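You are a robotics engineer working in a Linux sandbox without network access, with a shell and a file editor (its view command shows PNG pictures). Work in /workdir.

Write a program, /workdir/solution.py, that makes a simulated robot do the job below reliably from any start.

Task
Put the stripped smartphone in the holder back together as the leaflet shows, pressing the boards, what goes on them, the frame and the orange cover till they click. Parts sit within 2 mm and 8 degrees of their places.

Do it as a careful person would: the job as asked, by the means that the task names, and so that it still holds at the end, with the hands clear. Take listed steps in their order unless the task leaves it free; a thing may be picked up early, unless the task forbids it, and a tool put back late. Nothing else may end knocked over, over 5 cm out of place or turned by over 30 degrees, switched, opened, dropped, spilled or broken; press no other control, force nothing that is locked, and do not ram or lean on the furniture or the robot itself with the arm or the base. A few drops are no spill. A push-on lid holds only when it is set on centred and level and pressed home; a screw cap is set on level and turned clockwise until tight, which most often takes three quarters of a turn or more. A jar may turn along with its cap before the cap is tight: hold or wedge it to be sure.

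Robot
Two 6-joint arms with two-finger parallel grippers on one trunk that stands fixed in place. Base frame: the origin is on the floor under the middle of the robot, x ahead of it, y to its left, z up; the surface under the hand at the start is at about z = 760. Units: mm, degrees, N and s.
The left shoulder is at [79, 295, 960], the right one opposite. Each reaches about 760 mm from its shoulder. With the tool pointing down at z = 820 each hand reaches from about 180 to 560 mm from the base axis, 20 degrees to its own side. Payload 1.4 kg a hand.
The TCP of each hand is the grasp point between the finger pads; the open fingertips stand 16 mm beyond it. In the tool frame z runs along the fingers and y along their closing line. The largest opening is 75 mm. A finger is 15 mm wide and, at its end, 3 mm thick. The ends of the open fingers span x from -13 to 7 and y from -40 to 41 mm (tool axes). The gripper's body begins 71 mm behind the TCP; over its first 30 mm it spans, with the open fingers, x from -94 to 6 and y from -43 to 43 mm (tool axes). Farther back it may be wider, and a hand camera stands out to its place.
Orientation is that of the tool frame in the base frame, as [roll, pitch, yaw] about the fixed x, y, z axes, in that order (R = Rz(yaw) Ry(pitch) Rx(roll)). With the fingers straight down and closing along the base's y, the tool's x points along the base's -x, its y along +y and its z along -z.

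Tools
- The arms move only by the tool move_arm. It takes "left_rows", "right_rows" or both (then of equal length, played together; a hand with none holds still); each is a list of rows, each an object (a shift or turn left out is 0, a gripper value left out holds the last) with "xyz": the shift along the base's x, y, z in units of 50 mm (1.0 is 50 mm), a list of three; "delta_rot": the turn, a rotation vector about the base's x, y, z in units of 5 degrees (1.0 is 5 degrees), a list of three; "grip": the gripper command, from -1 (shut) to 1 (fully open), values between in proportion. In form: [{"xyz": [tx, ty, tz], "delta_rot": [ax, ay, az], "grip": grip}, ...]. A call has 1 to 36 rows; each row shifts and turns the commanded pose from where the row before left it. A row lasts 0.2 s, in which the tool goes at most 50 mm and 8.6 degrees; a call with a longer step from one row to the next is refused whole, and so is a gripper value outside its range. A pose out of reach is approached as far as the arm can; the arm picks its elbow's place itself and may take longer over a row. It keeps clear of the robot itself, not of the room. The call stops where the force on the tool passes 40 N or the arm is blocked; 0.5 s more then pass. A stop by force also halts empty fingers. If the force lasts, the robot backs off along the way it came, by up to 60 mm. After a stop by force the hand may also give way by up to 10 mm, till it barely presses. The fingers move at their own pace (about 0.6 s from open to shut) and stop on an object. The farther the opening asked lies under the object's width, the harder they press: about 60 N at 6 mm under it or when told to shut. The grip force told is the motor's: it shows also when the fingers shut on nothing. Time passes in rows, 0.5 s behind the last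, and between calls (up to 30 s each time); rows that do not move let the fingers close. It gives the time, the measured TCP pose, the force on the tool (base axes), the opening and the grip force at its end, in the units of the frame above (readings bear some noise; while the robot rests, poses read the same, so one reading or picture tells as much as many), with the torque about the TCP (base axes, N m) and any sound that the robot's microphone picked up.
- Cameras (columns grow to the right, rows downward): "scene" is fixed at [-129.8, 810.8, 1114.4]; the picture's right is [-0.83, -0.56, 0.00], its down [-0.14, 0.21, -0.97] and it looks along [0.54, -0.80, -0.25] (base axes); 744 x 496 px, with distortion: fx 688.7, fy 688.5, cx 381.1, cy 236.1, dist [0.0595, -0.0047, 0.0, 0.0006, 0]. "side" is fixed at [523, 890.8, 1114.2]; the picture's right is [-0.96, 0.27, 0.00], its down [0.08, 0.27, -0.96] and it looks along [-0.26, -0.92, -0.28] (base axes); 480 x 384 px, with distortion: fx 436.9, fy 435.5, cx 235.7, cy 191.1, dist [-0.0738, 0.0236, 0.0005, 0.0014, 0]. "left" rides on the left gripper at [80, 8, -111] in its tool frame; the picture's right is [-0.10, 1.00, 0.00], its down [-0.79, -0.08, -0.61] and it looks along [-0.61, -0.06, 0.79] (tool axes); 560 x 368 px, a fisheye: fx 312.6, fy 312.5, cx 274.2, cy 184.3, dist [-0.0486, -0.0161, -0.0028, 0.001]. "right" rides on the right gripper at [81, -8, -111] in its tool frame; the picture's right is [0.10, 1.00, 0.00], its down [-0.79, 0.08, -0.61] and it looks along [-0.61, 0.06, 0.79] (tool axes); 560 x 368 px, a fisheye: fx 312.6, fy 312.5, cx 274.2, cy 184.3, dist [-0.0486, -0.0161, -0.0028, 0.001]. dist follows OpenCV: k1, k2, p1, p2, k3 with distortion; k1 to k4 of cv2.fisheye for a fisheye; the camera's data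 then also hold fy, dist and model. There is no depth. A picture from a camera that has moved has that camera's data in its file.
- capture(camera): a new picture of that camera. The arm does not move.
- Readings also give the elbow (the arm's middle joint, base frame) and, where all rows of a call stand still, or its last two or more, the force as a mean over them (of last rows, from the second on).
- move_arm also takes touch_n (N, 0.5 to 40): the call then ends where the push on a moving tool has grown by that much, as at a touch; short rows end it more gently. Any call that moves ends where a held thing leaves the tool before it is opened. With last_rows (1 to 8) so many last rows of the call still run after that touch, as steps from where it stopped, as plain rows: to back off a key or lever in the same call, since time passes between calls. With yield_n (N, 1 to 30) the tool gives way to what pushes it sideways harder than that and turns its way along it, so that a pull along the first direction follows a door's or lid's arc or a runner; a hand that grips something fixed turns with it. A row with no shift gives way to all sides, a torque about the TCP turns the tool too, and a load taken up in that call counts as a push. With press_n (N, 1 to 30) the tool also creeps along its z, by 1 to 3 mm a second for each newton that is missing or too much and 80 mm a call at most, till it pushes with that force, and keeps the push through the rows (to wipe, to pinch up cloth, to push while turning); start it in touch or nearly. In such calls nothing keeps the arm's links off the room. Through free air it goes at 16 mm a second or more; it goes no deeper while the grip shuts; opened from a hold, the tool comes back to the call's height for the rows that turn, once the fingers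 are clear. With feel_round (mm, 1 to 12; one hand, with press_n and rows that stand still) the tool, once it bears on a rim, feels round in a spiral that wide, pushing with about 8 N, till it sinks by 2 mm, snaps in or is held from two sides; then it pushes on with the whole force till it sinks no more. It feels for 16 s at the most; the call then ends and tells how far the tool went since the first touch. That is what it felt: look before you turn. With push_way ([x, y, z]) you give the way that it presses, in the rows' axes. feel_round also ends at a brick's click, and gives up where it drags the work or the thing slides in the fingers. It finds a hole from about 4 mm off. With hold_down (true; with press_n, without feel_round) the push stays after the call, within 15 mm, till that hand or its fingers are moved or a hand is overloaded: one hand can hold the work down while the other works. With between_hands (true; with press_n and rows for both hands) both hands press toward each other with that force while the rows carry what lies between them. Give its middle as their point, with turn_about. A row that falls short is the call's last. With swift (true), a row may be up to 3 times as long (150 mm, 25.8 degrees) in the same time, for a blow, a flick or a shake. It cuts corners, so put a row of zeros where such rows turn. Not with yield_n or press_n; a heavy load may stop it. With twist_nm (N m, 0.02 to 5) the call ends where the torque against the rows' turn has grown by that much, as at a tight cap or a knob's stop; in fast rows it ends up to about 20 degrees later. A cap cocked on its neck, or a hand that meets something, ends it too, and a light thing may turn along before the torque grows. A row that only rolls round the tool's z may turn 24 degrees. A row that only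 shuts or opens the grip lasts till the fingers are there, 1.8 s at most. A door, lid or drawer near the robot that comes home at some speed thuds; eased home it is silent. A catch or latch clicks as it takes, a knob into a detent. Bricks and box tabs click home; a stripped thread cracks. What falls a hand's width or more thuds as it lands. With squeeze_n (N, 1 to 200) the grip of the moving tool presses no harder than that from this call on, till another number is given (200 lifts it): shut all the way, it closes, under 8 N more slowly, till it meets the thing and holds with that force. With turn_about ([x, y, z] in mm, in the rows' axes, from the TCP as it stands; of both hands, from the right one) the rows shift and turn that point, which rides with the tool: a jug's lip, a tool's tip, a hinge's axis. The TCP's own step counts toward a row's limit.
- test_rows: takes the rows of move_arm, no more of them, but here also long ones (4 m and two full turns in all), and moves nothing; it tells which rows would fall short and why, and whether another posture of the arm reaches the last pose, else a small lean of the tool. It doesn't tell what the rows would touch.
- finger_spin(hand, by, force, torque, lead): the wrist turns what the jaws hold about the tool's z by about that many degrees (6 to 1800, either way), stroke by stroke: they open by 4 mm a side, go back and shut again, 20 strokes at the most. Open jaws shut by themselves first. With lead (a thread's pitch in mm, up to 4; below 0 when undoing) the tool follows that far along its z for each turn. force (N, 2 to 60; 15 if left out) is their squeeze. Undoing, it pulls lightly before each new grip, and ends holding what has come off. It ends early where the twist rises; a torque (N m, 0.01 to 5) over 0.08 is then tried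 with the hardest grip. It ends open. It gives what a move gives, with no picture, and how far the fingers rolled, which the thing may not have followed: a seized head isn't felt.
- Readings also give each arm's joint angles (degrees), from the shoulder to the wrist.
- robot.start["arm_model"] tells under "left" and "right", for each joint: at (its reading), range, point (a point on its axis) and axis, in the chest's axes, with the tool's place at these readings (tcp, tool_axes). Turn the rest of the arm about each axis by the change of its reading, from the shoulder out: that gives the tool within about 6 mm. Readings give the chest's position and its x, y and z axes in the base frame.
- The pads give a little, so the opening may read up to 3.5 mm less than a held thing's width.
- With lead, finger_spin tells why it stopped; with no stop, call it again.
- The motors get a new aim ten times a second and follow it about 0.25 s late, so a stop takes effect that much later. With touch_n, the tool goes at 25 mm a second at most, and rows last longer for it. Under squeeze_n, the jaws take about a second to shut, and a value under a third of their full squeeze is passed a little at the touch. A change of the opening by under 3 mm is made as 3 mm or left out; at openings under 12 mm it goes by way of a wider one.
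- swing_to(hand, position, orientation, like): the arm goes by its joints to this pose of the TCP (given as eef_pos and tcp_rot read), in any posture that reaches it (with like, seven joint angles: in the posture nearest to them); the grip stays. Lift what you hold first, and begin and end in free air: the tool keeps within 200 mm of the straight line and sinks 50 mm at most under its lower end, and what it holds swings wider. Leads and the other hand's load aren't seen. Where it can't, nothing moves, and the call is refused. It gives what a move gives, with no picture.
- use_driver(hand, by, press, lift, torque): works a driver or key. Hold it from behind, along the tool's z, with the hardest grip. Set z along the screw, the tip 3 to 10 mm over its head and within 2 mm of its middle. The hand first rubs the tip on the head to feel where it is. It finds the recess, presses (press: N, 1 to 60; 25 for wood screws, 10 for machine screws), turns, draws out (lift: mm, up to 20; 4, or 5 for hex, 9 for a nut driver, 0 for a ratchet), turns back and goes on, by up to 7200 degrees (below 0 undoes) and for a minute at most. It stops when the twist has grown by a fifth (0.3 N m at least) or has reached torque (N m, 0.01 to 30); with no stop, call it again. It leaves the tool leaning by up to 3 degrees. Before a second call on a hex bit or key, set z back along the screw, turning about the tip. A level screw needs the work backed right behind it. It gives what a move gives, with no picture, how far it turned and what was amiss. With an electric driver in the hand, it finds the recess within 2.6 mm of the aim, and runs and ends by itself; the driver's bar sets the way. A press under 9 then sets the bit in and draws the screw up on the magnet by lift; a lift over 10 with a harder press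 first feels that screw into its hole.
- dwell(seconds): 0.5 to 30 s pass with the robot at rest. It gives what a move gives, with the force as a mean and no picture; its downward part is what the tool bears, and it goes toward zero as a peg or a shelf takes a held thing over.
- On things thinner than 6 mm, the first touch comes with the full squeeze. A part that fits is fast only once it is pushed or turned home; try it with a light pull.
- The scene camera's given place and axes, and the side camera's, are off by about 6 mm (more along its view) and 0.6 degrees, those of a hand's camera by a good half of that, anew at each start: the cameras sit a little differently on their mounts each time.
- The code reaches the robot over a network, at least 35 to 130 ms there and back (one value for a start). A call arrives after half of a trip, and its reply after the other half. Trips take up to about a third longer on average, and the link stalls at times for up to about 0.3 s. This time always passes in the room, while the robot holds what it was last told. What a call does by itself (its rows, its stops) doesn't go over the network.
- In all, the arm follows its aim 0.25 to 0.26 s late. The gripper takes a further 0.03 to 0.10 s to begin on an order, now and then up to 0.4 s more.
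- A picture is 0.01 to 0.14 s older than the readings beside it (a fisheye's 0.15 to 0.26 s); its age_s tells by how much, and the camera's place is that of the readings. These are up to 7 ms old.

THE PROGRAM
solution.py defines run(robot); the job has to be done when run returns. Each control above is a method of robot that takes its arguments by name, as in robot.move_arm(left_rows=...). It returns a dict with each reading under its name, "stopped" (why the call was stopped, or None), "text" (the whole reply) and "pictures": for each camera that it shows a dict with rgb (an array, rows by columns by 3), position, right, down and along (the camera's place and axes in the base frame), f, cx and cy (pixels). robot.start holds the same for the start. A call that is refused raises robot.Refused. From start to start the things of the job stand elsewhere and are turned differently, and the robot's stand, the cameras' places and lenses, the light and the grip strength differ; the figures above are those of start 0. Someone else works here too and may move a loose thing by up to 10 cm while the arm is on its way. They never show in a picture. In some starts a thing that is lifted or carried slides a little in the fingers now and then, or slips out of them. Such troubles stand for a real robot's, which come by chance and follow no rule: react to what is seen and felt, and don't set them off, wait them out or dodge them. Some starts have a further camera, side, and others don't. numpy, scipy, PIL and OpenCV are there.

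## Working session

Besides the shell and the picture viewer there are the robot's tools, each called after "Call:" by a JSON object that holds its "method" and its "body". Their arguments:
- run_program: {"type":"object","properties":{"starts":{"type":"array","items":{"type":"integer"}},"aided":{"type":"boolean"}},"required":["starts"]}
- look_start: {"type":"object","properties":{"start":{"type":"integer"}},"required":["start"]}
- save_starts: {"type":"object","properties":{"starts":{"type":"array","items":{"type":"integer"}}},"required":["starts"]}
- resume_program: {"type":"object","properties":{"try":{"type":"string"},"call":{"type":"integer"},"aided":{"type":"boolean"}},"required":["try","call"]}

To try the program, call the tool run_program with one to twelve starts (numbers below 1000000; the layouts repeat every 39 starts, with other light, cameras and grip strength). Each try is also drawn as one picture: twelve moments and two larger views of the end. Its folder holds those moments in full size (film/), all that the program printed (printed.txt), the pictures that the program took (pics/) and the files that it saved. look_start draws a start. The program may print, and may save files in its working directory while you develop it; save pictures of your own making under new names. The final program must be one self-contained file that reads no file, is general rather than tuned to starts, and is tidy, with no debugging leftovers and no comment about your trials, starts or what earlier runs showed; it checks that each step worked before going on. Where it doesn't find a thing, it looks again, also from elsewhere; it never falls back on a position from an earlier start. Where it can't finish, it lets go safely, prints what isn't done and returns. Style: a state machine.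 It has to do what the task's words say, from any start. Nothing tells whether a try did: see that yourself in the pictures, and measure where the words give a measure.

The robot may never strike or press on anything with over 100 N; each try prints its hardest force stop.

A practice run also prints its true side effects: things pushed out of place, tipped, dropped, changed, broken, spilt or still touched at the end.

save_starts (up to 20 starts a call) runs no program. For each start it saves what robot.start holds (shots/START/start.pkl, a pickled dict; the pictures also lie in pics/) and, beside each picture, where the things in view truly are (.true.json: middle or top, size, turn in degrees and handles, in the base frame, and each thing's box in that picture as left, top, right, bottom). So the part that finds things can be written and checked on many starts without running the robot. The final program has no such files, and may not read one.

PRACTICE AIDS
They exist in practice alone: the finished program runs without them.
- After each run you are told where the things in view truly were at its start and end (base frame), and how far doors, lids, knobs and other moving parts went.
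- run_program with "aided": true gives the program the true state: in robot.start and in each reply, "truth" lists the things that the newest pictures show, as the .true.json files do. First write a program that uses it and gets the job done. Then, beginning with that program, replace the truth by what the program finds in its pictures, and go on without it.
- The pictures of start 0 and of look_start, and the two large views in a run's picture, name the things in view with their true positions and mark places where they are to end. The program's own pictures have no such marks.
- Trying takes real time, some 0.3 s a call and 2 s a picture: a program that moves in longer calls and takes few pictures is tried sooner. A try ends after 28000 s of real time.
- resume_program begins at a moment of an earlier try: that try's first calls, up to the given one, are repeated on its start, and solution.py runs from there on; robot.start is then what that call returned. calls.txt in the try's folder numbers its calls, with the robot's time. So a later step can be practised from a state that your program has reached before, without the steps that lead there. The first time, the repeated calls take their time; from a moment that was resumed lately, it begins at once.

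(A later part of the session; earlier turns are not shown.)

```bash
cd /workdir/dev; sed -n 280,380p src/70_job.py; cat src/60_plan.py
```

```text
        for other, find in found.items():
            log(f"  examined {other.name} {find.score:.2f} {find.level}", tw(find.pose))  # dev
            if other is part or find.score > 0.2:
                bench.note(other, fit_lying(views, other, find.pose))
                self.doubtful.add(other)
        if part not in found:
            return self.shun(point)
        for view in views: view.part = bench.poses[part]  # dev
        if np.linalg.norm(apply(bench.poses[part], part.middle) - point) > 25:
            return self.setback(State.EXAMINE)
        self.doubtful.discard(part)
        self.examined = part, found[part].score
        return State.PLAN

    def shun(self, point):
        """Gives up a place where the part only seemed to be."""
        log("  not here", point)  # dev
        self.shunned.append((self.part, point[:2]))
        return self.setback(State.NEXT)

    def plan(self):
        """Chooses the next move of the part or, if it is hemmed in, of a neighbour."""
        part, bench = self.part, self.bench
        placed = bench.poses[part]
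        if part in self.doubtful:
            return State.EXAMINE
        self.hold = self.planner.next_move(aside=part is not self.due)
        if self.hold:
            log("  hold", self.hold.kind, round(self.hold.cost, 1), self.hold.grasp.grip.middle, self.hold.settled is not None and tw(self.hold.settled))  # dev
            return State.PICK
        gaps = {other: gap_to(apply(placed, part.skirt), [(there, other.blocks)]) + 5 * self.setbacks[other]
                for other, there in bench.poses.items() if other is not part and other not in bench.seated}
        if part is self.due and min(gaps.values(), default=math.inf) < 20 and not over_holder(placed[:3, 3]):
            self.setbacks[part] += 1
            self.part = min(gaps, key=gaps.get)
            return self.setback(State.PLAN)
        if part is self.due and over_holder(placed[:3, 3]):
            self.touches, aside = self.touches[-1:], np.abs(placed - bench.seat(part))[:2, 3].max()
            pressable = part.clicks and self.touches != [State.PRESS] and aside < 1.5 + 0.25 * self.setbacks[part]
            return self.setback(State.PRESS if pressable else State.RUB)
        return self.setback(State.EXAMINE if part is self.due else State.NEXT)

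    # -- states: moving things

    def pick(self):
        part, hold = self.part, self.hold
        arm, grasp, placed = self.use(hold.arm), hold.grasp, hold.turned
        arm.travel(arm.joints_for(hovering(placed, grasp.hand)), hold.opening)
        (examined, sureness), self.examined = self.examined, (None, 0.0)
        seen = self.spot([self.look()], placed, 8)
        if seen is None and examined is not part:
            return self.setback(State.CHECK if over_holder(placed[:3, 3]) and self.setbacks[part] % 2 else State.EXAMINE)
        placed = placed if seen is None else seen
        self.bench.poses[part] = placed
        if self.planner.pick_cost(hold, placed)[0] == math.inf:
            return self.setback(State.PLAN)
        for attempt in range(4):
            placed = self.bench.poses[part] = self.surround(placed, 0.15 * attempt, attempt > 0)
            log("  at grasp", arm.count, tw(inverse(placed @ grasp.hand) @ arm.hand), arm.q / DEG)  # dev
            if not self.shut_on(placed):
                if self.crosswise:
                    self.bench.poses[part] = placed @ turn("z", 90)
                    arm.lift(HOVER)
                    return self.setback(State.PLAN)
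                self.planner.blame(hold)
                if examined is part and sureness < 0.15:
                    arm.lift(HOVER)
                    return self.shun(self.bench.poses.pop(part)[:3, 3])
                return self.setback(State.RECOVER)
            standing_out = apply(inverse(self.held), tip_corners(grasp.grip.width))[:, 2].min()
            log("  shut", arm.opening - grasp.grip.width, "out", standing_out, grasp.grip.floor)  # dev
            leeway = (2.7 if part.guide is Guide.NOTHING else 1.2) + 0.2 * attempt
            if hold.laid is not None or standing_out > grasp.grip.floor - leeway or attempt == 3:
                break
            if not lies_plainly(part, placed) or over_holder(placed[:3, 3]):      # it can't be let go here
                self.hold = hold = self.planner.lay_down([replace(hold, cost=0.0)]) or hold
                break
            placed = shift(*(arm.hand @ self.held)[:2, 3] - placed[:2, 3]) @ placed
            arm.grip(hold.opening, 10)     # it has ridden up between the fingers
        del self.bench.poses[part]
        self.on_phone.discard(part)
        self.lost_at = None
        arm.lift(HOVER)
        return State.INSERT if hold.laid is None else State.LAY_DOWN

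    def surround(self, placed, higher, near):
        """Brings the open fingers round the part, from over it unless they are near; gives its pose as it is then seen."""
        arm, hand = self.arm, self.hold.grasp.hand
        for _ in range(3):
            if not near:
                top = apply(placed, self.part.corners)[:, 2].max()
                rise = top + 2.5 - apply(placed @ hand, tip_corners(self.hold.opening))[:, 2].min()
                arm.servo(shift(z=rise) @ placed @ hand, (1.5, 1.5, 2), 1.5)
                placed = self.refine(placed)
            arm.servo(shift(z=higher) @ placed @ hand, (1.2, 1.2, 0.45), 1.2)
            placed = self.refine(placed)
            miss = apply(arm.hand, TIP) - apply(placed @ hand, TIP)
            if np.linalg.norm(miss[:2]) < 2.3 and -1.2 < miss[2] < higher + 0.85:
                break
            log("  off the grasp", arm.count, miss)  # dev
            near = np.linalg.norm(miss) < 2.3


# ---------------------------------------------------------------- what lies where

def block(x0, x1, y0, y1, z0, z1):
    return np.array([[x0, y0, z0], [x1, y1, z1]], float)


GROUND = np.array([block(*MAT, -20, 0), block(TABLE_EDGE, 600, -900, 900, -40, TABLE_Z)])
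HOLDER_BLOCKS = np.array([block(-HOLDER[0], HOLDER[0], -HOLDER[1], HOLDER[1], 0, HOLDER[2]), KNOB_CORNERS[[0, -1]],
                          block(-29.5, 29.5, -70, 70, 0, FLOOR_Z), *[block(*jaw, 0, JAW_Z) for jaw in JAWS]])


class Bench:
    """What is known of the parts' places."""

    def __init__(self):
        self.parts = make_parts()
        self.poses = {}
        self.stands = {}        # where parts were found on their stands
        self.headings = Counter()
        self.seated = []
        self.holder = np.eye(4)

    def seat(self, part):
        return (self.seat(part.on) if part.on else self.holder) @ part.seat

    def note(self, part, placed):
        if part.on_stand:       # it is laid out the way round in which it goes in, which may not show
            last = self.headings[part]
            placed = min((placed @ symmetry for symmetry in part.turns()), key=lambda p: abs(heading(turn("z", -last) @ p)))
            self.headings[part] = heading(placed)
        known = self.stands.get(part)
        if on_stand(part, placed) and (known is None or not 3 < apart(known, placed)[0] < 30):      # or it has slid on it
            self.stands[part] = placed
        self.poses[part] = placed

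    def obstacles(self, without, near):
        """The things about a place that the fingers may meet."""
        things = [(np.eye(4), GROUND), (self.holder, HOLDER_BLOCKS)]
        things += [(placed, part.stand[None]) for part, placed in self.stands.items()]
        things += [(placed, part.blocks + np.array([[-2], [2]]) * on_stand(part, placed))     # a touch would fell it
                   for part, placed in self.poses.items() if part is not without]
        reach = 75 + without.radius / 2
        return things[:2] + [(placed, blocks) for placed, blocks in things[2:]
                             if np.linalg.norm(placed[:2, 3] - near[:2]) < np.abs(blocks[..., :2]).max() + reach]


# ---------------------------------------------------------------- planning

CORNERS = np.array([(1, 1), (1, -1), (-1, 1), (-1, -1)], float)
HOVER = 22.0


def hovering(placed, hand):
    """A hand's pose over where it takes a part; over the phone, which may be far off, it stays lower."""
    return shift(z=12 if over_holder(placed[:3, 3]) else HOVER) @ placed @ hand


def entry(part, way, raised=0):
    """A part's pose over its seat, tipped so that one corner dips in a little way off its own corner of the seat.

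    Its far side may be raised by some degrees, which lets the hand lean out to a seat that is far off.
    """
    if part.guide is Guide.POCKET:
        tilt = np.clip(1.1 / (2 * part.half - part.shortfall), np.minimum(2.6 * DEG, 1.6 / part.half), 8 * DEG)
    else:
        tilt = np.array([4.0, 0.9]) * DEG * (part.guide is Guide.LID)
    tilt[0] = raised * DEG or tilt[0]
    corner = way * part.half
    tipped = pose(from_vector(np.array([-way[1] * tilt[1], way[0] * tilt[0], 0])))
    return shift(*(corner - way * part.shortfall)) @ tipped @ shift(*-corner)


def sits_well(part, off):
    """Whether a part that is off its seat by this twist lies in its pocket."""
    limits = [1.3, 1.3, 0.9, *[min(7, 90 / part.radius) * DEG] * 2, (6 if part.symmetry <= 4 else 180) * DEG]
    return bool(np.all(np.abs(off) < limits))


def strain(q):
    """How badly a posture suits fine work."""
    if q is None or q[2] < 16 * DEG:
        return math.inf
    return (max(0, 60 - q[2] / DEG) / 16) ** 2 + (max(0, abs(q[4] / DEG - 90) - 60) / 8) ** 2


@dataclass
class Hold:
    """An arm's way to hold a part."""
    arm: Arm
    grasp: Grasp
    cost: float
    ways: list = None       # the corners by which it can then go into its seat, best first
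    raised: float = 0.0     # the far side of the part as it goes in
    turned: np.ndarray = None       # the pose of the part as it is to be picked
    opening: float = 0.0
    laid: np.ndarray = None     # the part's pose where it is let go, if it is not to go to its seat
    settled: np.ndarray = None      # and after that

    @property
    def kind(self):
        return self.arm.name, self.grasp.grip.axis, self.grasp.bearing, round(self.grasp.lean / 10)


class Planner:
    """Chooses how to get one part to its seat, if need be by way of other places on the mat."""

    def __init__(self, bench, arms, part):
        self.bench, self.arms, self.part = bench, arms, part
        self.failures = Counter()
        self.holds = self.seat_holds(0) or sorted(self.seat_holds(7) + self.seat_holds(10), key=lambda hold: hold.cost)

    def seat_holds(self, raised):
        """The holds with which the part can be put into its seat, best first."""
        part, goal, holds = self.part, self.bench.seat(self.part), []
        things = [] if part.long else self.bench.obstacles(part, goal[:3, 3])[2:]      # long ones lie over the rest
        loose = [(self.bench.seat(other), other.blocks) for other in self.bench.seated if other.small and not other.clicks]
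        for grasp, arm in itertools.product(upright_grasps(part), self.arms):
            width = grasp.grip.width
            hand = goal @ (entry(part, CORNERS[-1], raised) if raised else np.eye(4)) @ grasp.hand
            q = arm.reach(hand, width + 4)
            if strain(q) == math.inf or arm.reach(shift(z=part.rim + 10) @ hand, width + 4, q) is None:
                continue
            room = gap_to(apply(hand, finger_points(width + 3)), things)
            ways = []
            for way in CORNERS[2:] if raised else CORNERS:
                tipped = shift(z=0.8) @ goal @ entry(part, way, raised)
                cost = strain(arm.reach(shift(z=part.rim + 3) @ tipped @ grasp.hand, width, q))
                if cost < math.inf:
                    gap = min(gap_to(apply(tipped @ grasp.hand, finger_points(width)), things),
                              gap_to(apply(tipped, part.skirt), things) + 0.7)
                    fingers = apply(shift(z=-1.8) @ tipped @ grasp.hand, finger_points(width))      # it may ride up in them
                    cost += 2 * max(0, 1.5 - gap) + 2.5 * max(0, 2.5 - gap_to(fingers, loose)) * (not part.long)
                    cost += np.clip(-0.03 * way[1] * part.guide.value * goal[1, 3], 0, 1.5)       # the phone's far end may climb its jaw
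                    ways.append((cost, len(ways), way))
            ways = sorted(ways)[:2] + [w for w in sorted(ways)[2:] if w[0] < min(ways)[0] + 2]
            if ways and room > -1:
                cost = grasp.cost + abs(grasp.lean) / 25 + strain(q) / 2 + np.mean([w[0] for w in ways[:2]])
                cost += 2 * max(0, 1 - room) + 2 * (len(ways) < 2) + raised / 3
                cost += 1.5 * max(0, 3 - gap_to(apply(hand, finger_points(width + 3)), loose)) * (not part.long)
                slid = apply(hand, finger_points(width)) + np.outer((-1.8, 1.8), goal[:3, 1 - grasp.grip.axis])[:, None]
                cost += 6 * (gap_to(np.vstack(slid), things) < 0.3)     # a wedged finger would lift the phone
                holds.append(Hold(arm, grasp, cost, [w[2] for w in ways], raised))
        return sorted(holds, key=lambda hold: hold.cost)

    def widest(self, grasp, placed):
        """How much wider than the part the fingers can open round it before they meet a neighbour."""
        hand, on_phone = placed @ grasp.hand, over_holder(placed[:3, 3])
        spares = (16, 12) * (not on_phone) + (9, 7, 5, 3.5, 2.5)
        things = [] if self.part.long and on_phone else self.bench.obstacles(self.part, hand[:3, 3])[1 + on_phone:]
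        gaps = [gap_to(apply(hand, finger_points(grasp.grip.width + spare)), things) for spare in spares]
        return next(spare for spare, gap in zip(spares, gaps) if gap > min(1.5, gaps[-1] - 0.1))

    def blame(self, hold):
        """Makes a hold that has failed, and those like it, dearer."""
        self.failures[hold.kind] += 1
        self.holds = sorted((replace(h, cost=h.cost + 1.5 * (h.kind == hold.kind)) for h in self.holds), key=lambda h: h.cost)

    def pick_cost(self, hold, placed, things=None):
        """What it costs to take the part as it lies with a hold, and how wide to open for it."""
        hand, width = placed @ hold.grasp.hand, hold.grasp.grip.width
        q = hold.arm.reach(hand, width + 10)
        if strain(q) == math.inf or hold.arm.reach(hovering(placed, hold.grasp.hand), width + 10, q) is None:
            return math.inf, 0
        things, best = things or self.bench.obstacles(self.part, placed[:3, 3]), (math.inf, 0)
        gap_shut = gap_to(apply(hand, finger_points(width)), things)
        for spare in (10, 7, 4):
            opening = min(width + spare, FULL_OPENING)
            gap = min(gap_to(apply(hand, finger_points(opening)), things), gap_shut)
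            cost = strain(q) + (10 - spare) / 4 + 1.5 * max(0, 1.4 - gap) + 8 * (gap < 0.2)
            best = min(best, (cost if gap > -0.5 - 0.8 * (self.part.thin and self.part.long) else math.inf, opening))
            if gap >= min(1.4, gap_shut):
                break
        top = apply(placed, self.part.middle) + 2 * UP
        sight = top + np.outer(np.arange(4, 40, 4), unit(apply(hand, hold.arm.mount[:3, 3]) - top))
        hidden = self.part.small and best[0] < math.inf and gap_to(sight, things) < 1.5
        return best[0] + 3 * hidden, best[1]

    def picks(self, holds, placed, margin=0.0):
        """Those of these sorted holds that take the part as it lies, best first, down to a margin behind the best."""
        things, picks, least = self.bench.obstacles(self.part, placed[:3, 3]), [], math.inf
        for hold in holds:
            if hold.cost > least + margin:
                break
            for symmetry in [np.eye(4)] if self.part.on_stand or hold.grasp.laying else self.part.turns():
                cost, opening = self.pick_cost(hold, placed @ symmetry, things)
                if cost < math.inf:
                    picks.append(replace(hold, cost=hold.cost + cost, turned=placed @ symmetry, opening=opening))
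                    least = min(least, picks[-1].cost)
        return sorted(picks, key=lambda pick: pick.cost)

    def moves(self, placed, grasps=None):
        """Holds for laying the part down elsewhere, each with the quarter turns that it leaves to do."""
        moves, up = [], tuple(np.round(placed[2, :3], 2))
        for grasp, arm in itertools.product(grasps or moving_grasps(self.part, up, over_holder(placed[:3, 3])), self.arms):
            hold = Hold(arm, grasp, grasp.cost)
            left = quarter_turns(hand_pose((0, 0, 0), 0, grasp.laying[1]) @ inverse(grasp.hand))
            moves.append((replace(hold, cost=hold.cost + 1.5 * self.failures[hold.kind]), left))
        return sorted(moves, key=lambda move: move[0].cost)

    def prospect(self, placed):
        """What it costs to go on from a pose."""
        turns = quarter_turns(placed)
        holds = [hold for hold, left in self.moves(placed) if left < turns] if turns else self.holds[:16]
        picks = self.picks(holds, placed)
        return 20 * turns + (picks[0].cost if picks else 16)

    def free_places(self):
        """Handy places on the mat with room for the part: for either arm, and for both."""
        part, places = self.part, []
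        grid = np.array(list(itertools.product(range(-170, 60, 20), range(-300, 301, 20), [3])), float)
        room = np.array([min(over_mat(at) + 6, gap_to(at[None], self.bench.obstacles(part, at)[1:])) for at in grid])
        cramped = np.where(room < min(part.half) + 12, math.inf, np.maximum(0, part.radius + 22 - room) * (4 if part.small else 2))
        spans = [np.abs(np.linalg.norm((grid - arm.shoulder)[:, :2], axis=1) - 380) for arm in self.arms]
        for costs in (np.max(spans, axis=0), *spans):
            costs = costs + cramped + 0.1 * np.abs(grid[:, 1])
            for _ in range(2):
                for place in places:
                    costs[np.linalg.norm(grid - place, axis=1) < 45] = math.inf
                if costs.min() < math.inf:
                    places.append(grid[costs.argmin()])
        return places

    def lay_down(self, picks):
        """The best of these holds and places for laying the part down, or None."""
        part, best, prospects = self.part, None, {}
        for index, place in enumerate(self.free_places()):
            things = self.bench.obstacles(part, place)
            for pick, bearing in itertools.product(picks, range(0, 360, 30)):
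                laid, settled = (resting(part, hand_pose((0, 0, 0), bearing, lean) @ inverse(pick.grasp.hand), place, 0.0)
                                 for lean in pick.grasp.laying or [pick.grasp.lean] * 2)
                key = index, tuple(np.round(settled[:3, :3], 1).flat)
                if best and pick.cost + prospects.get(key, -8) > best.cost:
                    continue
                outline = apply(settled, part.skirt[::3])
                if over_mat(outline).min() < 2 or gap_to(outline, things[1:]) < 5:
                    continue
                cost, opening = self.pick_cost(pick, laid, things)
                if cost < math.inf:
                    if key not in prospects:
                        prospects[key] = self.prospect(settled)
                    cost += pick.cost + prospects[key]
                    if not best or cost < best.cost:
                        best = replace(pick, cost=cost, laid=laid, settled=settled)
        return best

    def next_move(self, aside=False):
        """How to pick the part where it lies, and where to take it; None if there is no way."""
        placed = self.bench.poses[self.part]
        level = placed[2, 2] > math.cos((7 if self.part.small else 10) * DEG)
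        direct = self.picks(self.holds, placed)[:1] if level and not aside else []
        if direct and direct[0].cost < self.holds[0].cost + 3.5:
            return direct[0]
        moves, picks = self.moves(placed), []
        for turns in range(3):
            found = self.picks([hold for hold, left in moves if left == turns], placed, 4)
            picks += list({pick.kind: pick for pick in found[::-1]}.values())[::-1][:6]
        staged = self.lay_down(picks)
        if direct and (not staged or direct[0].cost < staged.cost + 7):
            return direct[0]
        if not staged and self.part.tumbles and not over_holder(placed[:3, 3]):
            staged = self.lay_down(self.picks([hold for hold, _ in self.moves(placed, lump_grasps(self.part, placed))], placed, 2)[:4])
        return staged

    def press_pose(self, placed):
        """The arm, and the pose of its hand, for pressing the part with the fingertips."""
        part, options = self.part, []
        things = [] if part.shell else self.bench.obstacles(part, placed[:3, 3])[2:]
        top = max(s.z[1] for s in part.shapes if s.solid and s.covers(np.array([part.press_at + [0, part.press_opening / 2]]), 1)[0])
        for arm, bearing, lean in itertools.product(self.arms, (0, 180) if part.press_opening else range(0, 360, 30),
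                                                    (-15, 0, 10, 20, 30, 38)):
            point = TIP + [np.sign(lean) * TIP_HALF, 0, 0]
            hand = placed @ hand_pose((*part.press_at, top), bearing, lean) @ shift(*-point)
            q = arm.reach(shift(z=8) @ hand, part.press_opening)
            if strain(q) < math.inf:
                gap = gap_to(apply(hand, finger_points(part.press_opening)), things)
                cost = strain(q) + abs(lean) / 25 + 2 * max(0, 1.5 - gap) + np.ptp(q - arm.q) / 4
                options.append((cost, len(options), arm, hand, point))
        if not options:
            raise Trouble("no hand reaches the part to press it")
        return min(options)[2:]


def viewpoints(arms, point):
    """Postures from which a hand's camera sees a point well, each with its cost and the way to the camera."""
    found, height = [], 45 if over_holder(point, 45) else 28
    for arm, swing, lean in itertools.product(arms, (0, -35, 35, -70, 70, -100, 100), (-20, 0, 15, 30, 40)):
        out = point - arm.shoulder
        hand = hand_pose(point, math.atan2(out[1], out[0]) / DEG + swing, lean) @ shift(-10, 0, -48)
        hand = shift(z=max(0, height - apply(hand, tip_corners(FULL_OPENING))[:, 2].min())) @ hand
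        q = arm.reach(hand)
        eye = apply(hand, arm.mount[:3, 3])
        if strain(q) < math.inf and arm.from_stand(np.linspace(point, eye, 12)) > 0:
            sight = unit(eye - point)
            over_edge = max(0, over_mat(point + sight) - over_mat(point)) * (over_mat(point) < 0)
            found.append((strain(q) / 8 + np.abs(q - arm.q).max() / 2 + 4 * max(0, 0.7 - sight[2]) + 7 * over_edge, arm, q, sight))
    return found
```

```bash
cd /workdir/dev; cat src/40_arm.py
```

```text
# ---------------------------------------------------------------- an arm

class Trouble(Exception):
    """A step that didn't go as planned."""


class Dropped(Trouble):
    """The part has left the fingers."""


class Blocked(Trouble):
    """The hand has met something, or takes its own firm push for that; it has eased off."""


def gently(start, end, degrees):
    """Postures up to the end, so many degrees apart at most: the wrist trails fast joints, and the hand swings out."""
    return list(np.linspace(start, end, 1 + math.ceil(np.abs(end - start).max() / (degrees * DEG) + 1e-9))[1:])


class Chain:
    """An arm's joints as its motors reckon them, in the base frame."""

    def __init__(self, start, name):
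        model = start["arm_model"][name]
        chest = pose(np.array(start["chest axes"]).T, start["chest position"])
        self.used = [i for i, (low, high) in enumerate(model["range"]) if high > low]
        self.zero = np.array(model["at"])[self.used] * DEG
        self.limits = np.array(model["range"])[self.used].T * DEG
        self.points = apply(chest, model["point"])[self.used]
        self.axes = unit(np.array(model["axis"]) @ chest[:3, :3].T)[self.used]
        self.tool = chest @ pose(np.array(model["tool_axes"]).T, model["tcp"])
        self.tool[:3, :3] = Rotation.from_matrix(self.tool[:3, :3]).as_matrix()

    def forward(self, q):
        """The tool's pose and its Jacobian."""
        rotation, place, axes, points = np.eye(3), np.zeros(3), [], []
        for axis, point, angle in zip(self.axes, self.points, q - self.zero):
            axes.append(rotation @ axis)
            points.append(rotation @ point + place)
            rotation = rotation @ spin(axis, angle)
            place = points[-1] - rotation @ point
        tool = pose(rotation, place) @ self.tool
        a, r = np.array(axes).T, (tool[:3, 3] - np.array(points)).T
        return tool, np.array([a[1] * r[2] - a[2] * r[1], a[2] * r[0] - a[0] * r[2], a[0] * r[1] - a[1] * r[0], *a])

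    def guess(self, goal):
        """Rough joint angles for a pose; None where the arm is too short for it."""
        upper, fore = np.linalg.norm(np.diff(self.points[1:4], axis=0), axis=1)
        shoulder = self.points[1] - self.points[0]
        x, y, z = apply(goal, WRIST) - self.points[0]
        bearing = math.atan2(y, x)
        pitch = math.atan2(goal[0, 2] * math.cos(bearing) + goal[1, 2] * math.sin(bearing), -goal[2, 2])
        out = math.hypot(x, y) - math.hypot(*shoulder[:2]) - WRIST_LINK * math.sin(pitch)
        up = z - shoulder[2] + WRIST_LINK * math.cos(pitch)
        span = math.hypot(out, up)
        if span > upper + fore + 2:
            return None
        bend = max(0.25, 2 * math.acos(min(1.0, span / (upper + fore))))
        raised = math.atan2(out, up) - bend / 2
        roll = (math.atan2(-goal[0, 1], goal[1, 1]) - bearing + math.pi) % (2 * math.pi) - math.pi
        return np.array([bearing * self.axes[0, 2], raised, bend + 0.25, math.pi - pitch - raised - bend - 0.25,
                         math.pi / 2, roll * self.axes[5, 2]])

    def solve(self, goal, q, margin=0.0):
        """Joint angles for a pose, sought from q on; None where it is out of reach."""
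        weights, last = np.array([1, 1, 1, 200, 200, 200.0]), math.inf
        for count in range(60):
            tool, jacobian = self.forward(q)
            miss = miss_between(tool, goal) * weights
            size = np.linalg.norm(miss)
            if size < 0.01:
                return q
            if count > 8 and size > 0.97 * last:
                break
            a, last = jacobian * weights[:, None], size
            change = np.linalg.solve(a.T @ a + np.eye(6) * (0.1 + 5 * size), a.T @ miss)
            q = np.clip(q + change * min(1, 0.5 / np.abs(change).max()), self.limits[0] + margin, self.limits[1] - margin)
        return None


class Arm:
    """One arm with its hand and camera. Poses are those of the true hand, in the mat frame.

    A Kalman filter learns from each picture of the bench how the true hand differs from the
    readings: the base's pose, joint offsets, sag, the tool's seat and the joints' passing play.
    """

    BASE, OFFSET, SAG, SEAT, PLAY = slice(0, 6), slice(6, 12), slice(12, 15), slice(15, 21), slice(21, 27)
    PLAY_SPREAD = np.array([0.16, 0.1, 0.12, 0.24, 0.2, 0.2]) * DEG
    FRICTION = np.array([0.34, 0.97, 0.58, 0.29, 0.4, 0.53]) * DEG      # by how much a joint trails its aim
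    LEAST = np.array([0.03, 0.04, 0.08, 0.08, 0.08, 0.2]) * DEG     # smaller steps aren't worth a kick
    STIFFNESS = np.array([80, 80, 80, 10, 10, 10.0]) * 1000     # N mm a radian
    FLEX = 0.07     # the share of a load by which the links bend
    MOST_LAG = 118.0        # the robot takes an aim that stays farther off for a blocked arm

    def __init__(self, robot, name, sounds):
        self.robot, self.name, self.sounds = robot, name, sounds
        self.side = 1 if name == "left" else -1
        self.chain = Chain(robot.start, name)
        self.gripped = None     # the opening at which the fingers hold a part
        self.clicked = False
        self.read(robot.start)
        self.aim = self.q.copy()
        self.mount = inverse(self.reading) @ View(robot.start["pictures"][name]).camera
        self.base = np.eye(4)
        self.state = np.zeros(27)
        self.state[[4, 7]] = -0.8 * DEG, 0.65 * DEG
        self.spread = np.diag(np.concatenate([
            [20, 30, 5, 0.5 * DEG, 0.5 * DEG, 3 * DEG], np.array([1, 1, 1.5, 2.5, 2.5, 2.5]) * DEG,
            np.full(3, 0.7 * DEG), [0.5, 0.5, 0.5, 0.25 * DEG, 0.25 * DEG, 0.25 * DEG], self.PLAY_SPREAD]) ** 2)
        self.seen_at = self.q.copy()
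        self.stickiness = np.ones(6)
        self.load = np.zeros(6)     # the part of the aim that makes the hand press
        self.rest = self.chain.solve(hand_pose(PARKING * [1, self.side, 1], 10 * self.side), self.q)

    # -- where the hand is

    def read(self, reply):
        self.reply = reply
        angles = Rotation.from_euler("xyz", reply[self.name + "_tcp_rot"], degrees=True)
        self.reading = pose(angles.as_matrix(), reply[self.name + "_eef_pos"])
        joints = np.array(reply[self.name + "_joint angles"])[self.chain.used] * DEG
        tool, jacobian = self.chain.forward(joints)
        weights = np.repeat([1 / 0.04, 1 / (0.035 * DEG)], 3)
        slopes = jacobian * weights[:, None]
        self.q = joints + np.linalg.solve(slopes.T @ slopes + np.eye(6) / (0.05 * DEG) ** 2,
                                          slopes.T @ (weights * miss_between(tool, self.reading)))
        self.force = np.array(reply.get(self.name + "_mean force", reply[self.name + "_force"]))
        self.opening, self.squeeze = reply[self.name + "_width"], reply[self.name + "_grasp_force"]
        heard = str(reply.get("heard"))
        self.sounds.update(snap=heard.count("snap"), pop=heard.count("pop"))
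        if "snap" in heard or "pop" in heard:
            self.clicked = heard.rfind("snap") > heard.rfind("pop")

    def slack(self, q, state):
        """True joint angles less the read ones."""
        slack = state[self.OFFSET] + state[self.PLAY]
        slack[1:4] += state[self.SAG] * [math.sin(q[1]) + math.sin(q[1] + q[2]) - 1.5,
                                        math.sin(q[1] + q[2]) - 0.8, math.cos(q[1] + q[2] + q[3]) + 0.9]
        return slack

    def hand_at(self, q, state=None):
        state = self.state if state is None else state
        tool = self.chain.forward(q + self.slack(q, state))[0]
        return from_twist(state[self.BASE]) @ self.base @ tool @ from_twist(state[self.SEAT])

    @property
    def hand(self):
        return self.hand_at(self.q)

    @property
    def kick(self):
        """A passing push of the aim that overcomes friction, which grows with the shoulder's load."""
        return (self.FRICTION + [0, 0.52 * DEG * abs(math.sin(self.q[1])), 0, 0, 0, 0]) * self.stickiness

    @property
    def shoulder(self):
        return apply(self.base, self.chain.points[0])

    def joints_for(self, hand, near=None, margin=2.0):
        """The readings at which the true hand has this pose, or None."""
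        tool = inverse(from_twist(self.state[self.BASE]) @ self.base) @ hand @ inverse(from_twist(self.state[self.SEAT]))
        guess = self.chain.guess(tool)
        q = None if guess is None else self.chain.solve(tool, guess if near is None else near, -4 * DEG)
        if q is None:
            return None
        q = q - self.slack(q, self.state)
        low, high = self.chain.limits
        return q if np.all(q > low + margin * DEG) and np.all(q < high - margin * DEG) else None

    def capture(self):
        """A picture from the hand's camera, with the readings that belong to it."""
        view = View(self.robot.capture(camera=self.name)["pictures"][self.name])
        view.q, view.opening = self.q, self.opening
        return view

    def inside(self, view):
        """A view as one of the hand's own frame, for looking at what the fingers hold."""
        view = copy.copy(view)
        view.camera = self.mount
        view.hide_hand(self.mount, 1)
        return view

    def locate(self, view, edges, cargo=()):
        """Finds the bench in a picture, learns from it, and gives the view its true camera pose."""
        if self.load.any():     # a hand that presses is bent, and teaches nothing
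            known = self.state.copy(), self.spread.copy(), self.seen_at, self.load
            self.load = np.zeros(6)
            self.spread[self.PLAY, self.PLAY] += np.diag((2 * self.PLAY_SPREAD) ** 2)
            self.locate(view, edges, cargo)
            self.state, self.spread, self.seen_at, self.load = known
            return view
        kept = np.ones(27)
        kept[self.PLAY] = 0.9 * np.exp(-np.abs(view.q - self.seen_at) / (1.5 * DEG))
        self.state, self.spread, self.seen_at = self.state * kept, self.spread * np.outer(kept, kept), view.q
        self.spread[self.PLAY, self.PLAY] += np.diag((1 - kept[self.PLAY] ** 2) * self.PLAY_SPREAD ** 2)
        hand = self.hand_at(view.q)
        view.camera = hand @ self.mount
        view.hide_hand(self.mount, 3, cargo)
        slopes = np.array([to_twist(hand @ inverse(self.hand_at(view.q, self.state + nudge))) / 1e-4
                           for nudge in 1e-4 * np.eye(27)]).T
        information = np.linalg.inv(slopes @ self.spread @ slopes.T)
        fit = fit_edges([(view, edges)], np.eye(4), information, (6, 4, 2.5, 1.5))
        if fit.share < 0.5 or np.trace(np.linalg.inv(information)[:3, :3]) > 10 ** 2:
            tries = [fit_edges([(view, edges)], guess, information, (10, 7, 4, 2.5, 1.5), np.eye(4))
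                     for guess in find_bench(view)]
            fit = max([fit] + tries, key=lambda f: f.matched)
        view.fit = fit      # dev
        if fit.matched > 40 and fit.share > 0.3:
            gain = self.spread @ slopes.T @ information
            self.state = self.state + gain @ to_twist(fit.pose)
            self.spread = self.spread - gain @ (np.linalg.inv(information) - np.linalg.inv(fit.information)) @ gain.T
            self.spread = (self.spread + self.spread.T) / 2
            view.camera = inverse(fit.pose) @ view.camera
            left = inverse(self.hand_at(view.q)) @ view.camera @ inverse(self.mount)
            self.state[self.SEAT] = to_twist(from_twist(self.state[self.SEAT]) @ left)
        view.hand = view.camera @ inverse(self.mount)
        return view

    def find_mount(self, views):
        """Learns from the fingers' outlines how the camera truly sits on the hand."""
        for view in views:
            view.camera = np.eye(4)
        sights = [(view, moved(finger_edges(view.opening), inverse(self.mount))) for view in views]
        tries = [fit_edges(sights, shift(x, y), certainty((2, 2, 4), 0.2), (8, 5, 3, 2, 1.5), np.eye(4))
                 for x in (-3, 0, 3) for y in (-3, 0, 3)]
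        fit = max(tries, key=lambda f: f.matched)
        self.mount = self.mount @ inverse(fit.pose)
        return fit

    # -- room

    def clearance(self, hand, opening=FULL_OPENING):
        """How far the hand's body keeps from the bench, the leaflet and the robot's stand."""
        hull = apply(hand, HAND_HULL)
        near_holder = np.all(np.abs(hull[:, :2]) < np.array(HOLDER[:2]) + 30, axis=1)
        gaps = [(hull[:, 2] - np.where(near_holder, 32, 11)).min()]
        hull = np.vstack([hull, apply(hand, finger_corners(opening, 1)), apply(hand, finger_corners(opening, -1))])
        aside = np.maximum(LEAFLET_SPAN[0] - hull[:, 1], hull[:, 1] - LEAFLET_SPAN[1]) - 25
        gaps.append(np.maximum((hull - LEAFLET_FOOT) @ LEAFLET_NORMAL, aside).min())
        return min(*gaps, self.from_stand(hull))

    def from_stand(self, points):
        """How far points keep from the robot's stand, its shoulders and its other hand at rest."""
        points = apply(inverse(self.base), points)
        return min(np.maximum(points[:, 0] - STAND_FRONT, points[:, 2] - STAND_TOP).min() - 10,
                   np.linalg.norm(np.abs(points[:, :2]) - np.abs(self.chain.points[0, :2]), axis=1).min() - PILLAR,
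                   np.linalg.norm(points[:, :2] - PARKING[:2] * [1, -self.side], axis=1).min() - PARKED_RADIUS)

    def reach(self, hand, opening=FULL_OPENING, near=None):
        """Joint angles for a pose that leaves the hand room, or None."""
        return self.joints_for(hand, near) if self.clearance(hand, opening) > 3 else None

    def above(self, q):
        """Postures that lead from this one up to the travelling height."""
        hand, postures = self.hand_at(q), []
        inward = unit((self.shoulder - hand[:3, 3]) * [1, 1, 0])
        while hand[2, 3] < TRAVEL_Z - 1:
            rise = min(TRAVEL_Z - hand[2, 3], 25.0)
            for draw in (0, 0.3, 0.7, 1.5):
                higher = shift(*(rise * (UP + draw * inward))) @ hand
                found = self.joints_for(higher, postures[-1] if postures else q, 0.5)
                if found is not None and found[2] > min(q[2], 14 * DEG) - DEG:
                    break
            else:
                break
            hand = higher
            postures += gently(postures[-1] if postures else q, found, 3)
        return postures

    def passable(self, start, end):
        ends = [self.hand_at(start), self.hand_at(end)]
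        hands = [self.hand_at(start + (end - start) * part) for part in np.linspace(0, 1, 14)[1:-1]]
        return (min(map(self.clearance, hands)) > min(15, *(self.clearance(hand) - 3 for hand in ends))
                and min(hand[2, 3] for hand in hands) > min(TRAVEL_Z, *(hand[2, 3] for hand in ends)) - 8)

    def route(self, end):
        """Postures that lead to a goal over everything on the bench."""
        out, back = [self.aim] + self.above(self.aim), [end] + self.above(end)
        ways = [[]]
        for part in (0.3, 0.6, 1.0):
            ways.append([q + part * (self.rest - q) * [0, 1, 1, 1, 1, 0] for q in (out[-1], back[-1])])
        for way in ways:
            stops = [out[-1]] + way + [back[-1]]
            if all(self.passable(a, b) for a, b in zip(stops, stops[1:])):
                break
        return out[1:] + way + back[::-1]

    # -- moving

    def rows(self, path):
        tools = [self.chain.forward(q)[0] for q in [self.aim, *path]]
        return [{"xyz": ((b[:3, 3] - a[:3, 3]) / 50).tolist(),
                 "delta_rot": (to_vector(b[:3, :3] @ a[:3, :3].T) / (5 * DEG)).tolist()}
                for a, b in zip(tools, tools[1:])]

    def play(self, path, opening=None, **options):
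        """Sends joint angles as rows."""
        rows = self.rows(path)
        if opening is not None:
            rows[0]["grip"] = float(np.clip(2 * opening / FULL_OPENING - 1, -1, 1))
        for chunk in np.array_split(rows, math.ceil(len(rows) / 36)):
            self.read(self.robot.move_arm(**{self.name + "_rows": list(chunk)}, **options))
            if self.reply["stopped"]:
                self.aim, self.load = self.q.copy(), np.zeros(6)
            if self.gripped and (self.opening < self.gripped - 2.5 or self.squeeze < 8 or "left the tool" in str(self.reply["stopped"])):
                self.aim, self.gripped = self.q.copy(), None
                raise Dropped("the part slipped out of the fingers")
            if self.reply["stopped"]:
                return False
        self.aim = np.array(path[-1])
        return True

    def ramp(self, stops, speed=35.0, start=None):
        """Joint angles from the aim through these postures, in steps that a row can make."""
        path = []
        for start, end in zip([self.aim if start is None else start] + stops, stops):
            knots = [self.chain.forward(start + (end - start) * part)[0] for part in np.linspace(0, 1, 7)]
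            steps = np.array([apart(a, b) for a, b in zip(knots, knots[1:])])
            count = max(1, math.ceil(6.3 * (steps / (speed, min(7.5, speed))).max()))
            path += [start + (end - start) * i / count for i in range(1, count + 1)]
        return path

    def travel(self, end, opening=None, within=(14, 3)):
        """Goes through free air to within so many millimetres and degrees of a posture."""
        if end is None:
            raise Trouble(f"the {self.name} arm doesn't reach that far")
        self.stickiness = np.ones(6)
        for _ in range(3):
            path = self.ramp(self.route(end))
            way = np.sign(end - ([self.aim] + path)[max(len(path) - 3, 0)])
            went = self.play(path + [end + 0.9 * way * self.kick, end], opening)
            if went and np.all(np.array(apart(self.hand, self.hand_at(end))) < within):
                return
            self.aim = self.q.copy()
        raise Trouble(f"the {self.name} arm can't get to its goal")

    def slopes(self, point, q):
        """How a point of the hand moves, and the hand turns, with each joint."""
        jacobian = np.kron(np.eye(2), self.base[:3, :3]) @ self.chain.forward(q + self.slack(q, self.state))[1]
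        jacobian[:3] += np.cross(jacobian[3:].T, self.hand_at(q)[:3, :3] @ point).T
        return jacobian

    def step(self, stops, speed=12.0, opening=None, first=()):
        """Moves through these postures, with a kick that frees the joints from friction."""
        end = stops[-1]
        change = end - ([self.q] + stops)[-2]
        way = np.sign(change) * (np.abs(change) > self.LEAST)
        path = self.ramp([*first, *(q + way * self.kick for q in self.ramp(stops, speed, self.q))])
        if not self.play(path + [end, end], opening):
            raise Blocked(f"the {self.name} hand met something")

    def line(self, goal, point=TIP):
        """Postures that carry a point of the hand straight to where it is in a pose, a row apart."""
        start, stops = self.hand @ shift(*point), [self.q]
        miss = miss_between(start, goal @ shift(*point))
        count = math.ceil(max(np.linalg.norm(miss[:3]) / 12, np.linalg.norm(miss[3:]) / (3 * DEG), 0.1))
        for part in np.arange(1, count + 1) / count:
            there = pose(from_vector(part * miss[3:]) @ start[:3, :3], start[:3, 3] + part * miss[:3])
            q = self.joints_for(there @ shift(*-point), stops[-1], 1.0)
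            if q is None:
                raise Trouble(f"the {self.name} arm doesn't reach that far")
            stops += gently(stops[-1], q, 1.5)
        return stops[1:]

    def glide(self, goal, point=TIP, speed=12.0, opening=None):
        self.aim = self.q.copy()
        self.step(self.line(goal, point), speed, opening)

    def servo(self, goal, mm, degrees=1.0, point=TIP, tries=10):
        """Brings a point of the hand to where it is in a pose near by; tells whether it got within the tolerance."""
        tolerance = np.concatenate([np.broadcast_to(mm, 3), np.broadcast_to(degrees, 3) * DEG])
        weights = tolerance[:3].min() / tolerance
        for count in range(tries + 1):
            miss = miss_between(self.hand @ shift(*point), goal @ shift(*point))
            self.aim = self.q.copy()
            self.count = count      # dev
            if np.abs(miss / tolerance).max() < 1 + max(count - tries / 2, 0) / tries:
                return True
            if count == tries:
                return False
            if np.linalg.norm(miss[:3]) > 5 or np.linalg.norm(miss[3:]) > 2.5 * DEG:
                self.glide(shift(z=np.clip(-0.25 * miss[2], 0, 5)) @ goal, point)       # long steps scatter
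                continue
            slopes = self.slopes(point, self.q) * weights[:, None]
            reluctance = np.diag(np.array([0.2, 0.3, 1, 0.6, 1, 0.8]) * (1 if count else 0.3) / DEG) ** 2
            change = np.linalg.solve(slopes.T @ slopes + reluctance, slopes.T @ (weights * miss))
            before = self.q
            self.step([self.aim + change * (0.7 if count else 0.9)])
            made, asked = (self.q - before) * np.sign(change), np.abs(change) > 1.5 * self.LEAST
            self.stickiness *= np.where(asked & (made < 0.2 * np.abs(change)), 1.08, 1)
            self.stickiness *= np.where(asked & (made > 1.5 * np.abs(change) + self.LEAST), 0.9, 1)
            self.stickiness = np.clip(self.stickiness, 0.7, 1.4)

    def land(self, drop, early, point=TIP):
        """Goes straight down onto what lies this far below, or up to so much higher, and stays lightly on it."""
        self.aim, start = self.q.copy(), apply(self.hand, point)[2]
        self.step(self.line(shift(z=-drop - 3.5) @ self.hand, point), 3.0)
        for _ in range(3):
            if start - apply(self.hand, point)[2] < drop - early:       # friction has held the arm up
                self.play([self.aim + self.line(shift(z=-2) @ self.hand, point)[-1] - self.q] * 2)
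        self.load = self.aim - self.q

    def bear(self, forces, point=TIP, stops=None):
        """Presses with these forces in turn at a point of the hand, which meanwhile passes through postures."""
        anchor, path = self.aim - self.load - self.q, []
        for force, q in zip(forces, stops or [self.q] * len(forces)):
            slopes = self.slopes(point, q)
            self.load = slopes[:3].T @ force / self.STIFFNESS
            if stops:       # a joint that lags on its way down would lift the hand off
                self.load += self.kick * np.sign(stops[-1] - self.q) * (slopes[2] * (stops[-1] - self.q) < -0.5)
            else:       # a stretched arm digs in, or lifts off, where its shoulder lags behind a sideways move
                dive = abs(slopes[2, 1]) * np.linalg.solve(slopes, [*force[:2], 0, 0, 0, 0])[1]
                self.load[1] += self.kick[1] * np.interp(dive, (-7.8, -3, 2, 9.5), (-0.8, 0, 0, 1.4))
            path.append(anchor + q + self.load)
        lag = np.linalg.norm(slopes[:3] @ self.load)
        if lag > self.MOST_LAG:
            self.load *= self.MOST_LAG / lag
            path += [path[-1], path[-1], anchor + q + self.load]
        if not self.play(self.ramp(path) + path[-1:]):
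            raise Blocked(f"the {self.name} hand met something")

    def ease(self):
        """Stops pressing, all but enough to keep the hand from springing up."""
        goal = self.q + np.clip(self.load, -self.kick, self.kick) * [0, 0.6, 0.6, 0, 0, 0] - self.FLEX * self.load
        self.load = np.zeros(6)
        self.play(self.ramp([goal + 0.25 * (self.aim - goal), goal], 7) + [goal])

    def lift(self, rise):
        """Stops pressing and rises, straight or, where the arm is too short for that, towards the shoulder."""
        self.load = np.zeros(6)
        inward = unit((self.shoulder - self.hand[:3, 3]) * [1, 1, 0])
        goals = [shift(*(rise * (UP + draw * inward))) @ self.hand for draw in (0, 0.3, 0.8)]
        goal = next((goal for goal in goals if self.joints_for(goal, self.q, 1.0) is not None), goals[0])
        with contextlib.suppress(Blocked):
            self.step(self.line(goal), 8, None, self.ramp([self.q]) + [self.q])
        for _ in range(2):
            if self.hand[2, 3] < goal[2, 3] - 0.4 * rise:
                log("  lift short", goal[2, 3] - self.hand[2, 3], rise)  # dev
                self.glide(shift(z=goal[2, 3] - self.hand[2, 3]) @ self.hand, speed=5)

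    def grip(self, opening, squeeze):
        self.gripped = None
        self.play([self.aim] * (2 + min(5, int(abs(opening - self.opening) / 3))), opening, squeeze_n=squeeze)

    def park(self):
        if np.abs(self.q - self.rest).max() > 3 * DEG:
            self.travel(self.rest)
```

```bash
cd /workdir/dev; cat src/50_grasp.py; python sm.py '037*' | cut -c1-220
```

```text
# ---------------------------------------------------------------- grasps

def finger_points(opening):
    """Points over the lower ends of both fingers."""
    zs, backs, thicks = np.array(FINGER_SECTIONS)[::-1].T
    rows = []
    for z in TIP_Z - np.array([0, 1.5, 3, 5, 7.5, 10, 14, 18, 23, 29, 36]):
        back, thick = np.interp(z, zs, backs), np.interp(z, zs, thicks)
        rows += itertools.product(np.linspace(back, TIP_HALF, 7), opening / 2 + np.linspace(0, thick, 3), [z])
    return np.vstack([rows, np.array(rows) * [1, -1, 1]])


def tip_corners(opening):
    return np.array(list(itertools.product((-TIP_HALF, TIP_HALF), np.outer((-1, 1), opening / 2 + np.array([0, TIP_THICK])).flat,
                                           [TIP_Z])))


def gap_to(points, obstacles):
    """The least distance of points from blocks, given as (pose, [low corners, high corners]) pairs."""
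    gap = math.inf
    for placed, blocks in obstacles:
        local = apply(inverse(placed), points)[:, None]
        beyond = np.maximum(blocks[:, 0] - local, local - blocks[:, 1])
        gap = min(gap, (np.linalg.norm(np.maximum(beyond, 0), axis=2) + np.minimum(beyond.max(2), 0)).min())
    return gap


@dataclass
class Grasp:
    grip: Grip
    hand: np.ndarray        # in the part's frame
    cost: float
    bearing: float
    lean: float
    laying: tuple = None    # the hand's leans as it lets go of the part, and once the part has settled


def make_grasps(part, grip, bearing, lean, floors):
    """Ways to lay the pads on a grip's faces: the fullest one, and some to either side of it.

    The floors are pairs of an upward direction in the part's frame and the height over the part's
    lowest point that the fingertips have to keep in it.
    """
    attitude, along = hand_pose((0, 0, 0), bearing, lean), np.eye(3)[1 - grip.axis]
    half = np.array([grip.length / 2, np.ptp(grip.z) / 2])
    middle = np.array([*grip.middle, np.mean(grip.z)])
    basis = np.array([along, UP])
    slides = np.unique(np.round(np.r_[np.arange(-9, 9.1, 1.0), np.linspace(-0.7, 0.7, 5) * half[0]]))
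    places = np.array(list(itertools.product(slides, np.arange(-7.5, 7.6, 0.25))))
    origins = middle + places @ basis - TIP_Z * attitude[:3, 2]
    corners = apply(attitude, tip_corners(grip.width))
    kept = np.all([origins @ up + (corners @ up).min() >= (part.corners @ up).min() + height for up, height in floors], 0)
    origins = origins[kept]
    counts = np.array([math.ceil(2 * half[0]), 7])
    face = (np.indices(counts).reshape(2, -1).T + 0.5) / counts * 2 * half - half
    x, _, z = np.moveaxis((middle + face @ basis - origins[:, None]) @ attitude[:3, :3], 2, 0)
    inside = np.clip(np.minimum.reduce([TIP_Z - z, TIP_HALF - x, 0.75 * (x + TIP_HALF) + 0.66 * (TIP_Z - z)]) / 0.8 + 0.5, 0, 1)
    areas = inside.mean(1) * 4 * half.prod()
    off = np.abs(inside @ face[:, 0]) / (inside.sum(1) + 1e-6)
    merits = np.sqrt(np.minimum(areas, 45)) - 3 * off / max(half[0], 6) + 0.02 * origins[:, 2]
    merits[areas < 2.3] = -math.inf
    grasps, sideways = [], origins @ unit(np.cross(floors[0][0], np.eye(3)[grip.axis]))
    while len(grasps) < 5 + 2 * (len(floors) > 1) and np.isfinite(merits).any():
        best = merits.argmax()
        grasps.append(Grasp(grip, shift(*origins[best]) @ attitude, grip.cost - merits[best], bearing, lean))
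        merits[np.abs(sideways - sideways[best]) < max(1.9, 0.3 * half[0])] = -math.inf
    return [grasp for grasp in grasps if grasp.cost < grasps[0].cost + 2.5]


BEARINGS = ((90, -90), (0, 180))      # of a hand that closes along a part's x, or along its y
LEAN_LIMITS = (-33, 40)


@functools.cache
def upright_grasps(part):
    """The grasps with which a part can be set on its seat."""
    return [grasp for grip in part.grips if grip.seats for bearing in BEARINGS[grip.axis]
            for lean in (-30, -15, 0, 10, 20, 30, 38) for grasp in make_grasps(part, grip, bearing, lean, [(UP, grip.floor)])]


def quarter_turns(placed):
    """How many quarter turns a part is from upright."""
    return round(math.acos(np.clip(placed[2, 2], -1, 1)) / (90 * DEG))


@functools.cache
def moving_grasps(part, up, on_phone):
    """Grasps for laying a part down elsewhere, on the same face or a quarter turn nearer to upright."""
    grasps = []
    for grip in part.grips:
        floor = 1.0 if part.small and not on_phone else grip.floor
        for bearing in BEARINGS[grip.axis] if abs(up[grip.axis]) < 0.5 else ():
            x, _, z = apply(turn("z", -bearing), up)
            lies = math.atan2(-x, z) / DEG
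            face = 90 * round(lies / 90)
            ends = {face, 0} if abs(face) < 180 else {face, face - 90, face + 90}
            for end, lean in itertools.product(ends, (LEAN_LIMITS[0], -15, 0, 15, 30, LEAN_LIMITS[1])):
                settled = lies + lean - end
                laid = float(np.clip(settled, *LEAN_LIMITS))
                if abs(settled - laid) < 22:
                    later_up = (turn("z", bearing) @ turn("y", laid - lies - lean))[:3, 2]
                    found = make_grasps(part, grip, bearing, lies + lean, [(np.array(up), floor), (later_up, floor)])
                    extra = abs(settled - laid) / 8 + (abs(lean) + abs(laid)) / 50
                    grasps += [replace(g, cost=g.cost + extra, laying=(laid, settled)) for g in found]
    return sorted(grasps, key=lambda grasp: grasp.cost)


def lump_grasps(part, placed):
    """Grasps that take a part as it comes, for want of a pair of faces in reach; it will turn in them."""
    corners, grasps = apply(placed, part.corners), []
    for bearing, lean, aside, deeper in itertools.product(range(0, 360, 15), (-30, 0, 30), (-6, -3, 0, 3, 6), (-1.5, 1)):
        hand = hand_pose(corners.mean(0), bearing, lean) @ shift(aside, 0, deeper - TIP_Z)
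        width = np.ptp(corners @ hand[:3, 1])
        grip = Grip(1, (0, 0), width, 0, (0, 0), 0, seats=False, give=width - part.height + 1.5)
        grasps.append(Grasp(grip, inverse(placed) @ hand, width + abs(aside) / 3 - 2 * deeper, bearing, lean, (lean, lean)))
    return grasps
311 he self:EpIc(98) earp:EpLEpLEpLEpLEpLEpIc(392) vi char:apIc(80) logi:pIcRcRcpILpLpIcpILpILpILpIcRcRcpILpIcpIF(1686)
312 he se ea vibr:pIc(160) char:apIc(69) lo si sh wi main:EpLpIc(102) lo ba link:apIcPc(92) co mi re
313 he se ea vi char:a(6) self:cRc(29) char:apIc(84) lo si sh wi ma lo ba link:apIcPc(79) co mi re
314 he se ea vibr:ppIc(64) char:apIc(80) lo si sh wi main:ESESESESESSE#(423) lo ba link:a(13) conn:pL(50) link:ppXEpXEpIcPc(268) co mi rear:EpLpIc(116)
315 head:pIc(111) self:pILpIc(266) ea vibr:EpIc(131) char:apIc(64) lo si sh wi main:pIc(132) loud:EpLpIc(178) ba link:apIcPc(94) co mid :pLpIcPcRcPc(319) rear:pLpILpIcEScEEEEEEEE#(622)
316 he se ea vi char:apIc(79) lo si sh wide:EpIc(77) ma lo batt:ppLpIc(140) link:apIcpXcEScEEEEEEE#(428) conn:pIc(121) mid :pIcPcRcpIcPcRcpIcPcRcpIc(553) rear:pIcPcpIcPcpIcPcpIcPcpIcPcpIcPcpIcPcpIcPcpIcPcpIcPcpLV(1265) m
317 head:pEpLEpIc(154) self:pILpIc(274) earp:pLpIc(87) vi char:apIc(63) lo si sh wi ma loud:EpIc(79) ba link:a(6) earp:cpLpIc(136) link:apI!XLpLpIcPc(210) co mid :pLpIc(187) re
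318 head:EpXEpXESEpLEpLEpLEpIc(411) self:pEpXE(54) logi:pL(46) se ea vi char:apIc(76) lo sim :pIcEScEScEScESc#(461) sh wi ma lo ba link:apIcPc(73) conn:pESpIcPc(166) mi rear:pIcPc(121)
319 he se earp:pESEpLpIc(252) vi char:apIc(97) lo sim :pILpIcPc(349) sh wide:EpIcp!XcpLpIc(237) ma lo ba link:a!XEpIcPc(91) co mid :pLpIc(99) rear:ppLpIc(160)
320 head:pLpIc(149) se earp:EpIc(77) vibr:pIc(155) char:apIc(111) lo sim :EpIcRcpIcPc(208) sh wide:EpIc(73) main:EpIc(71) lo batt:pI!XEppLpIc(207) link:aEpIcPc(102) conn:ppIc(68) mid :pXEpLpIc(187) rear:pLpIc(126)
321 head:ppLpIc(148) self:pLpIc(114) earp:EpIc(122) vibr:EpXEpIc(183) char:apIc(66) lo sim :pILpIcPc(206) sh wide:EpIc(71) ma lo ba link:apIcPc(78) co mi rear:pLpILpIcEERcEScEScE#(722)
322 he se ea vi char:apIc(85) lo si sh wi ma lo ba link:a(16) self:cEEpLEpLEpLEpIc(281) link:apIcPc(80) co mid :pLpIc(89) re
```

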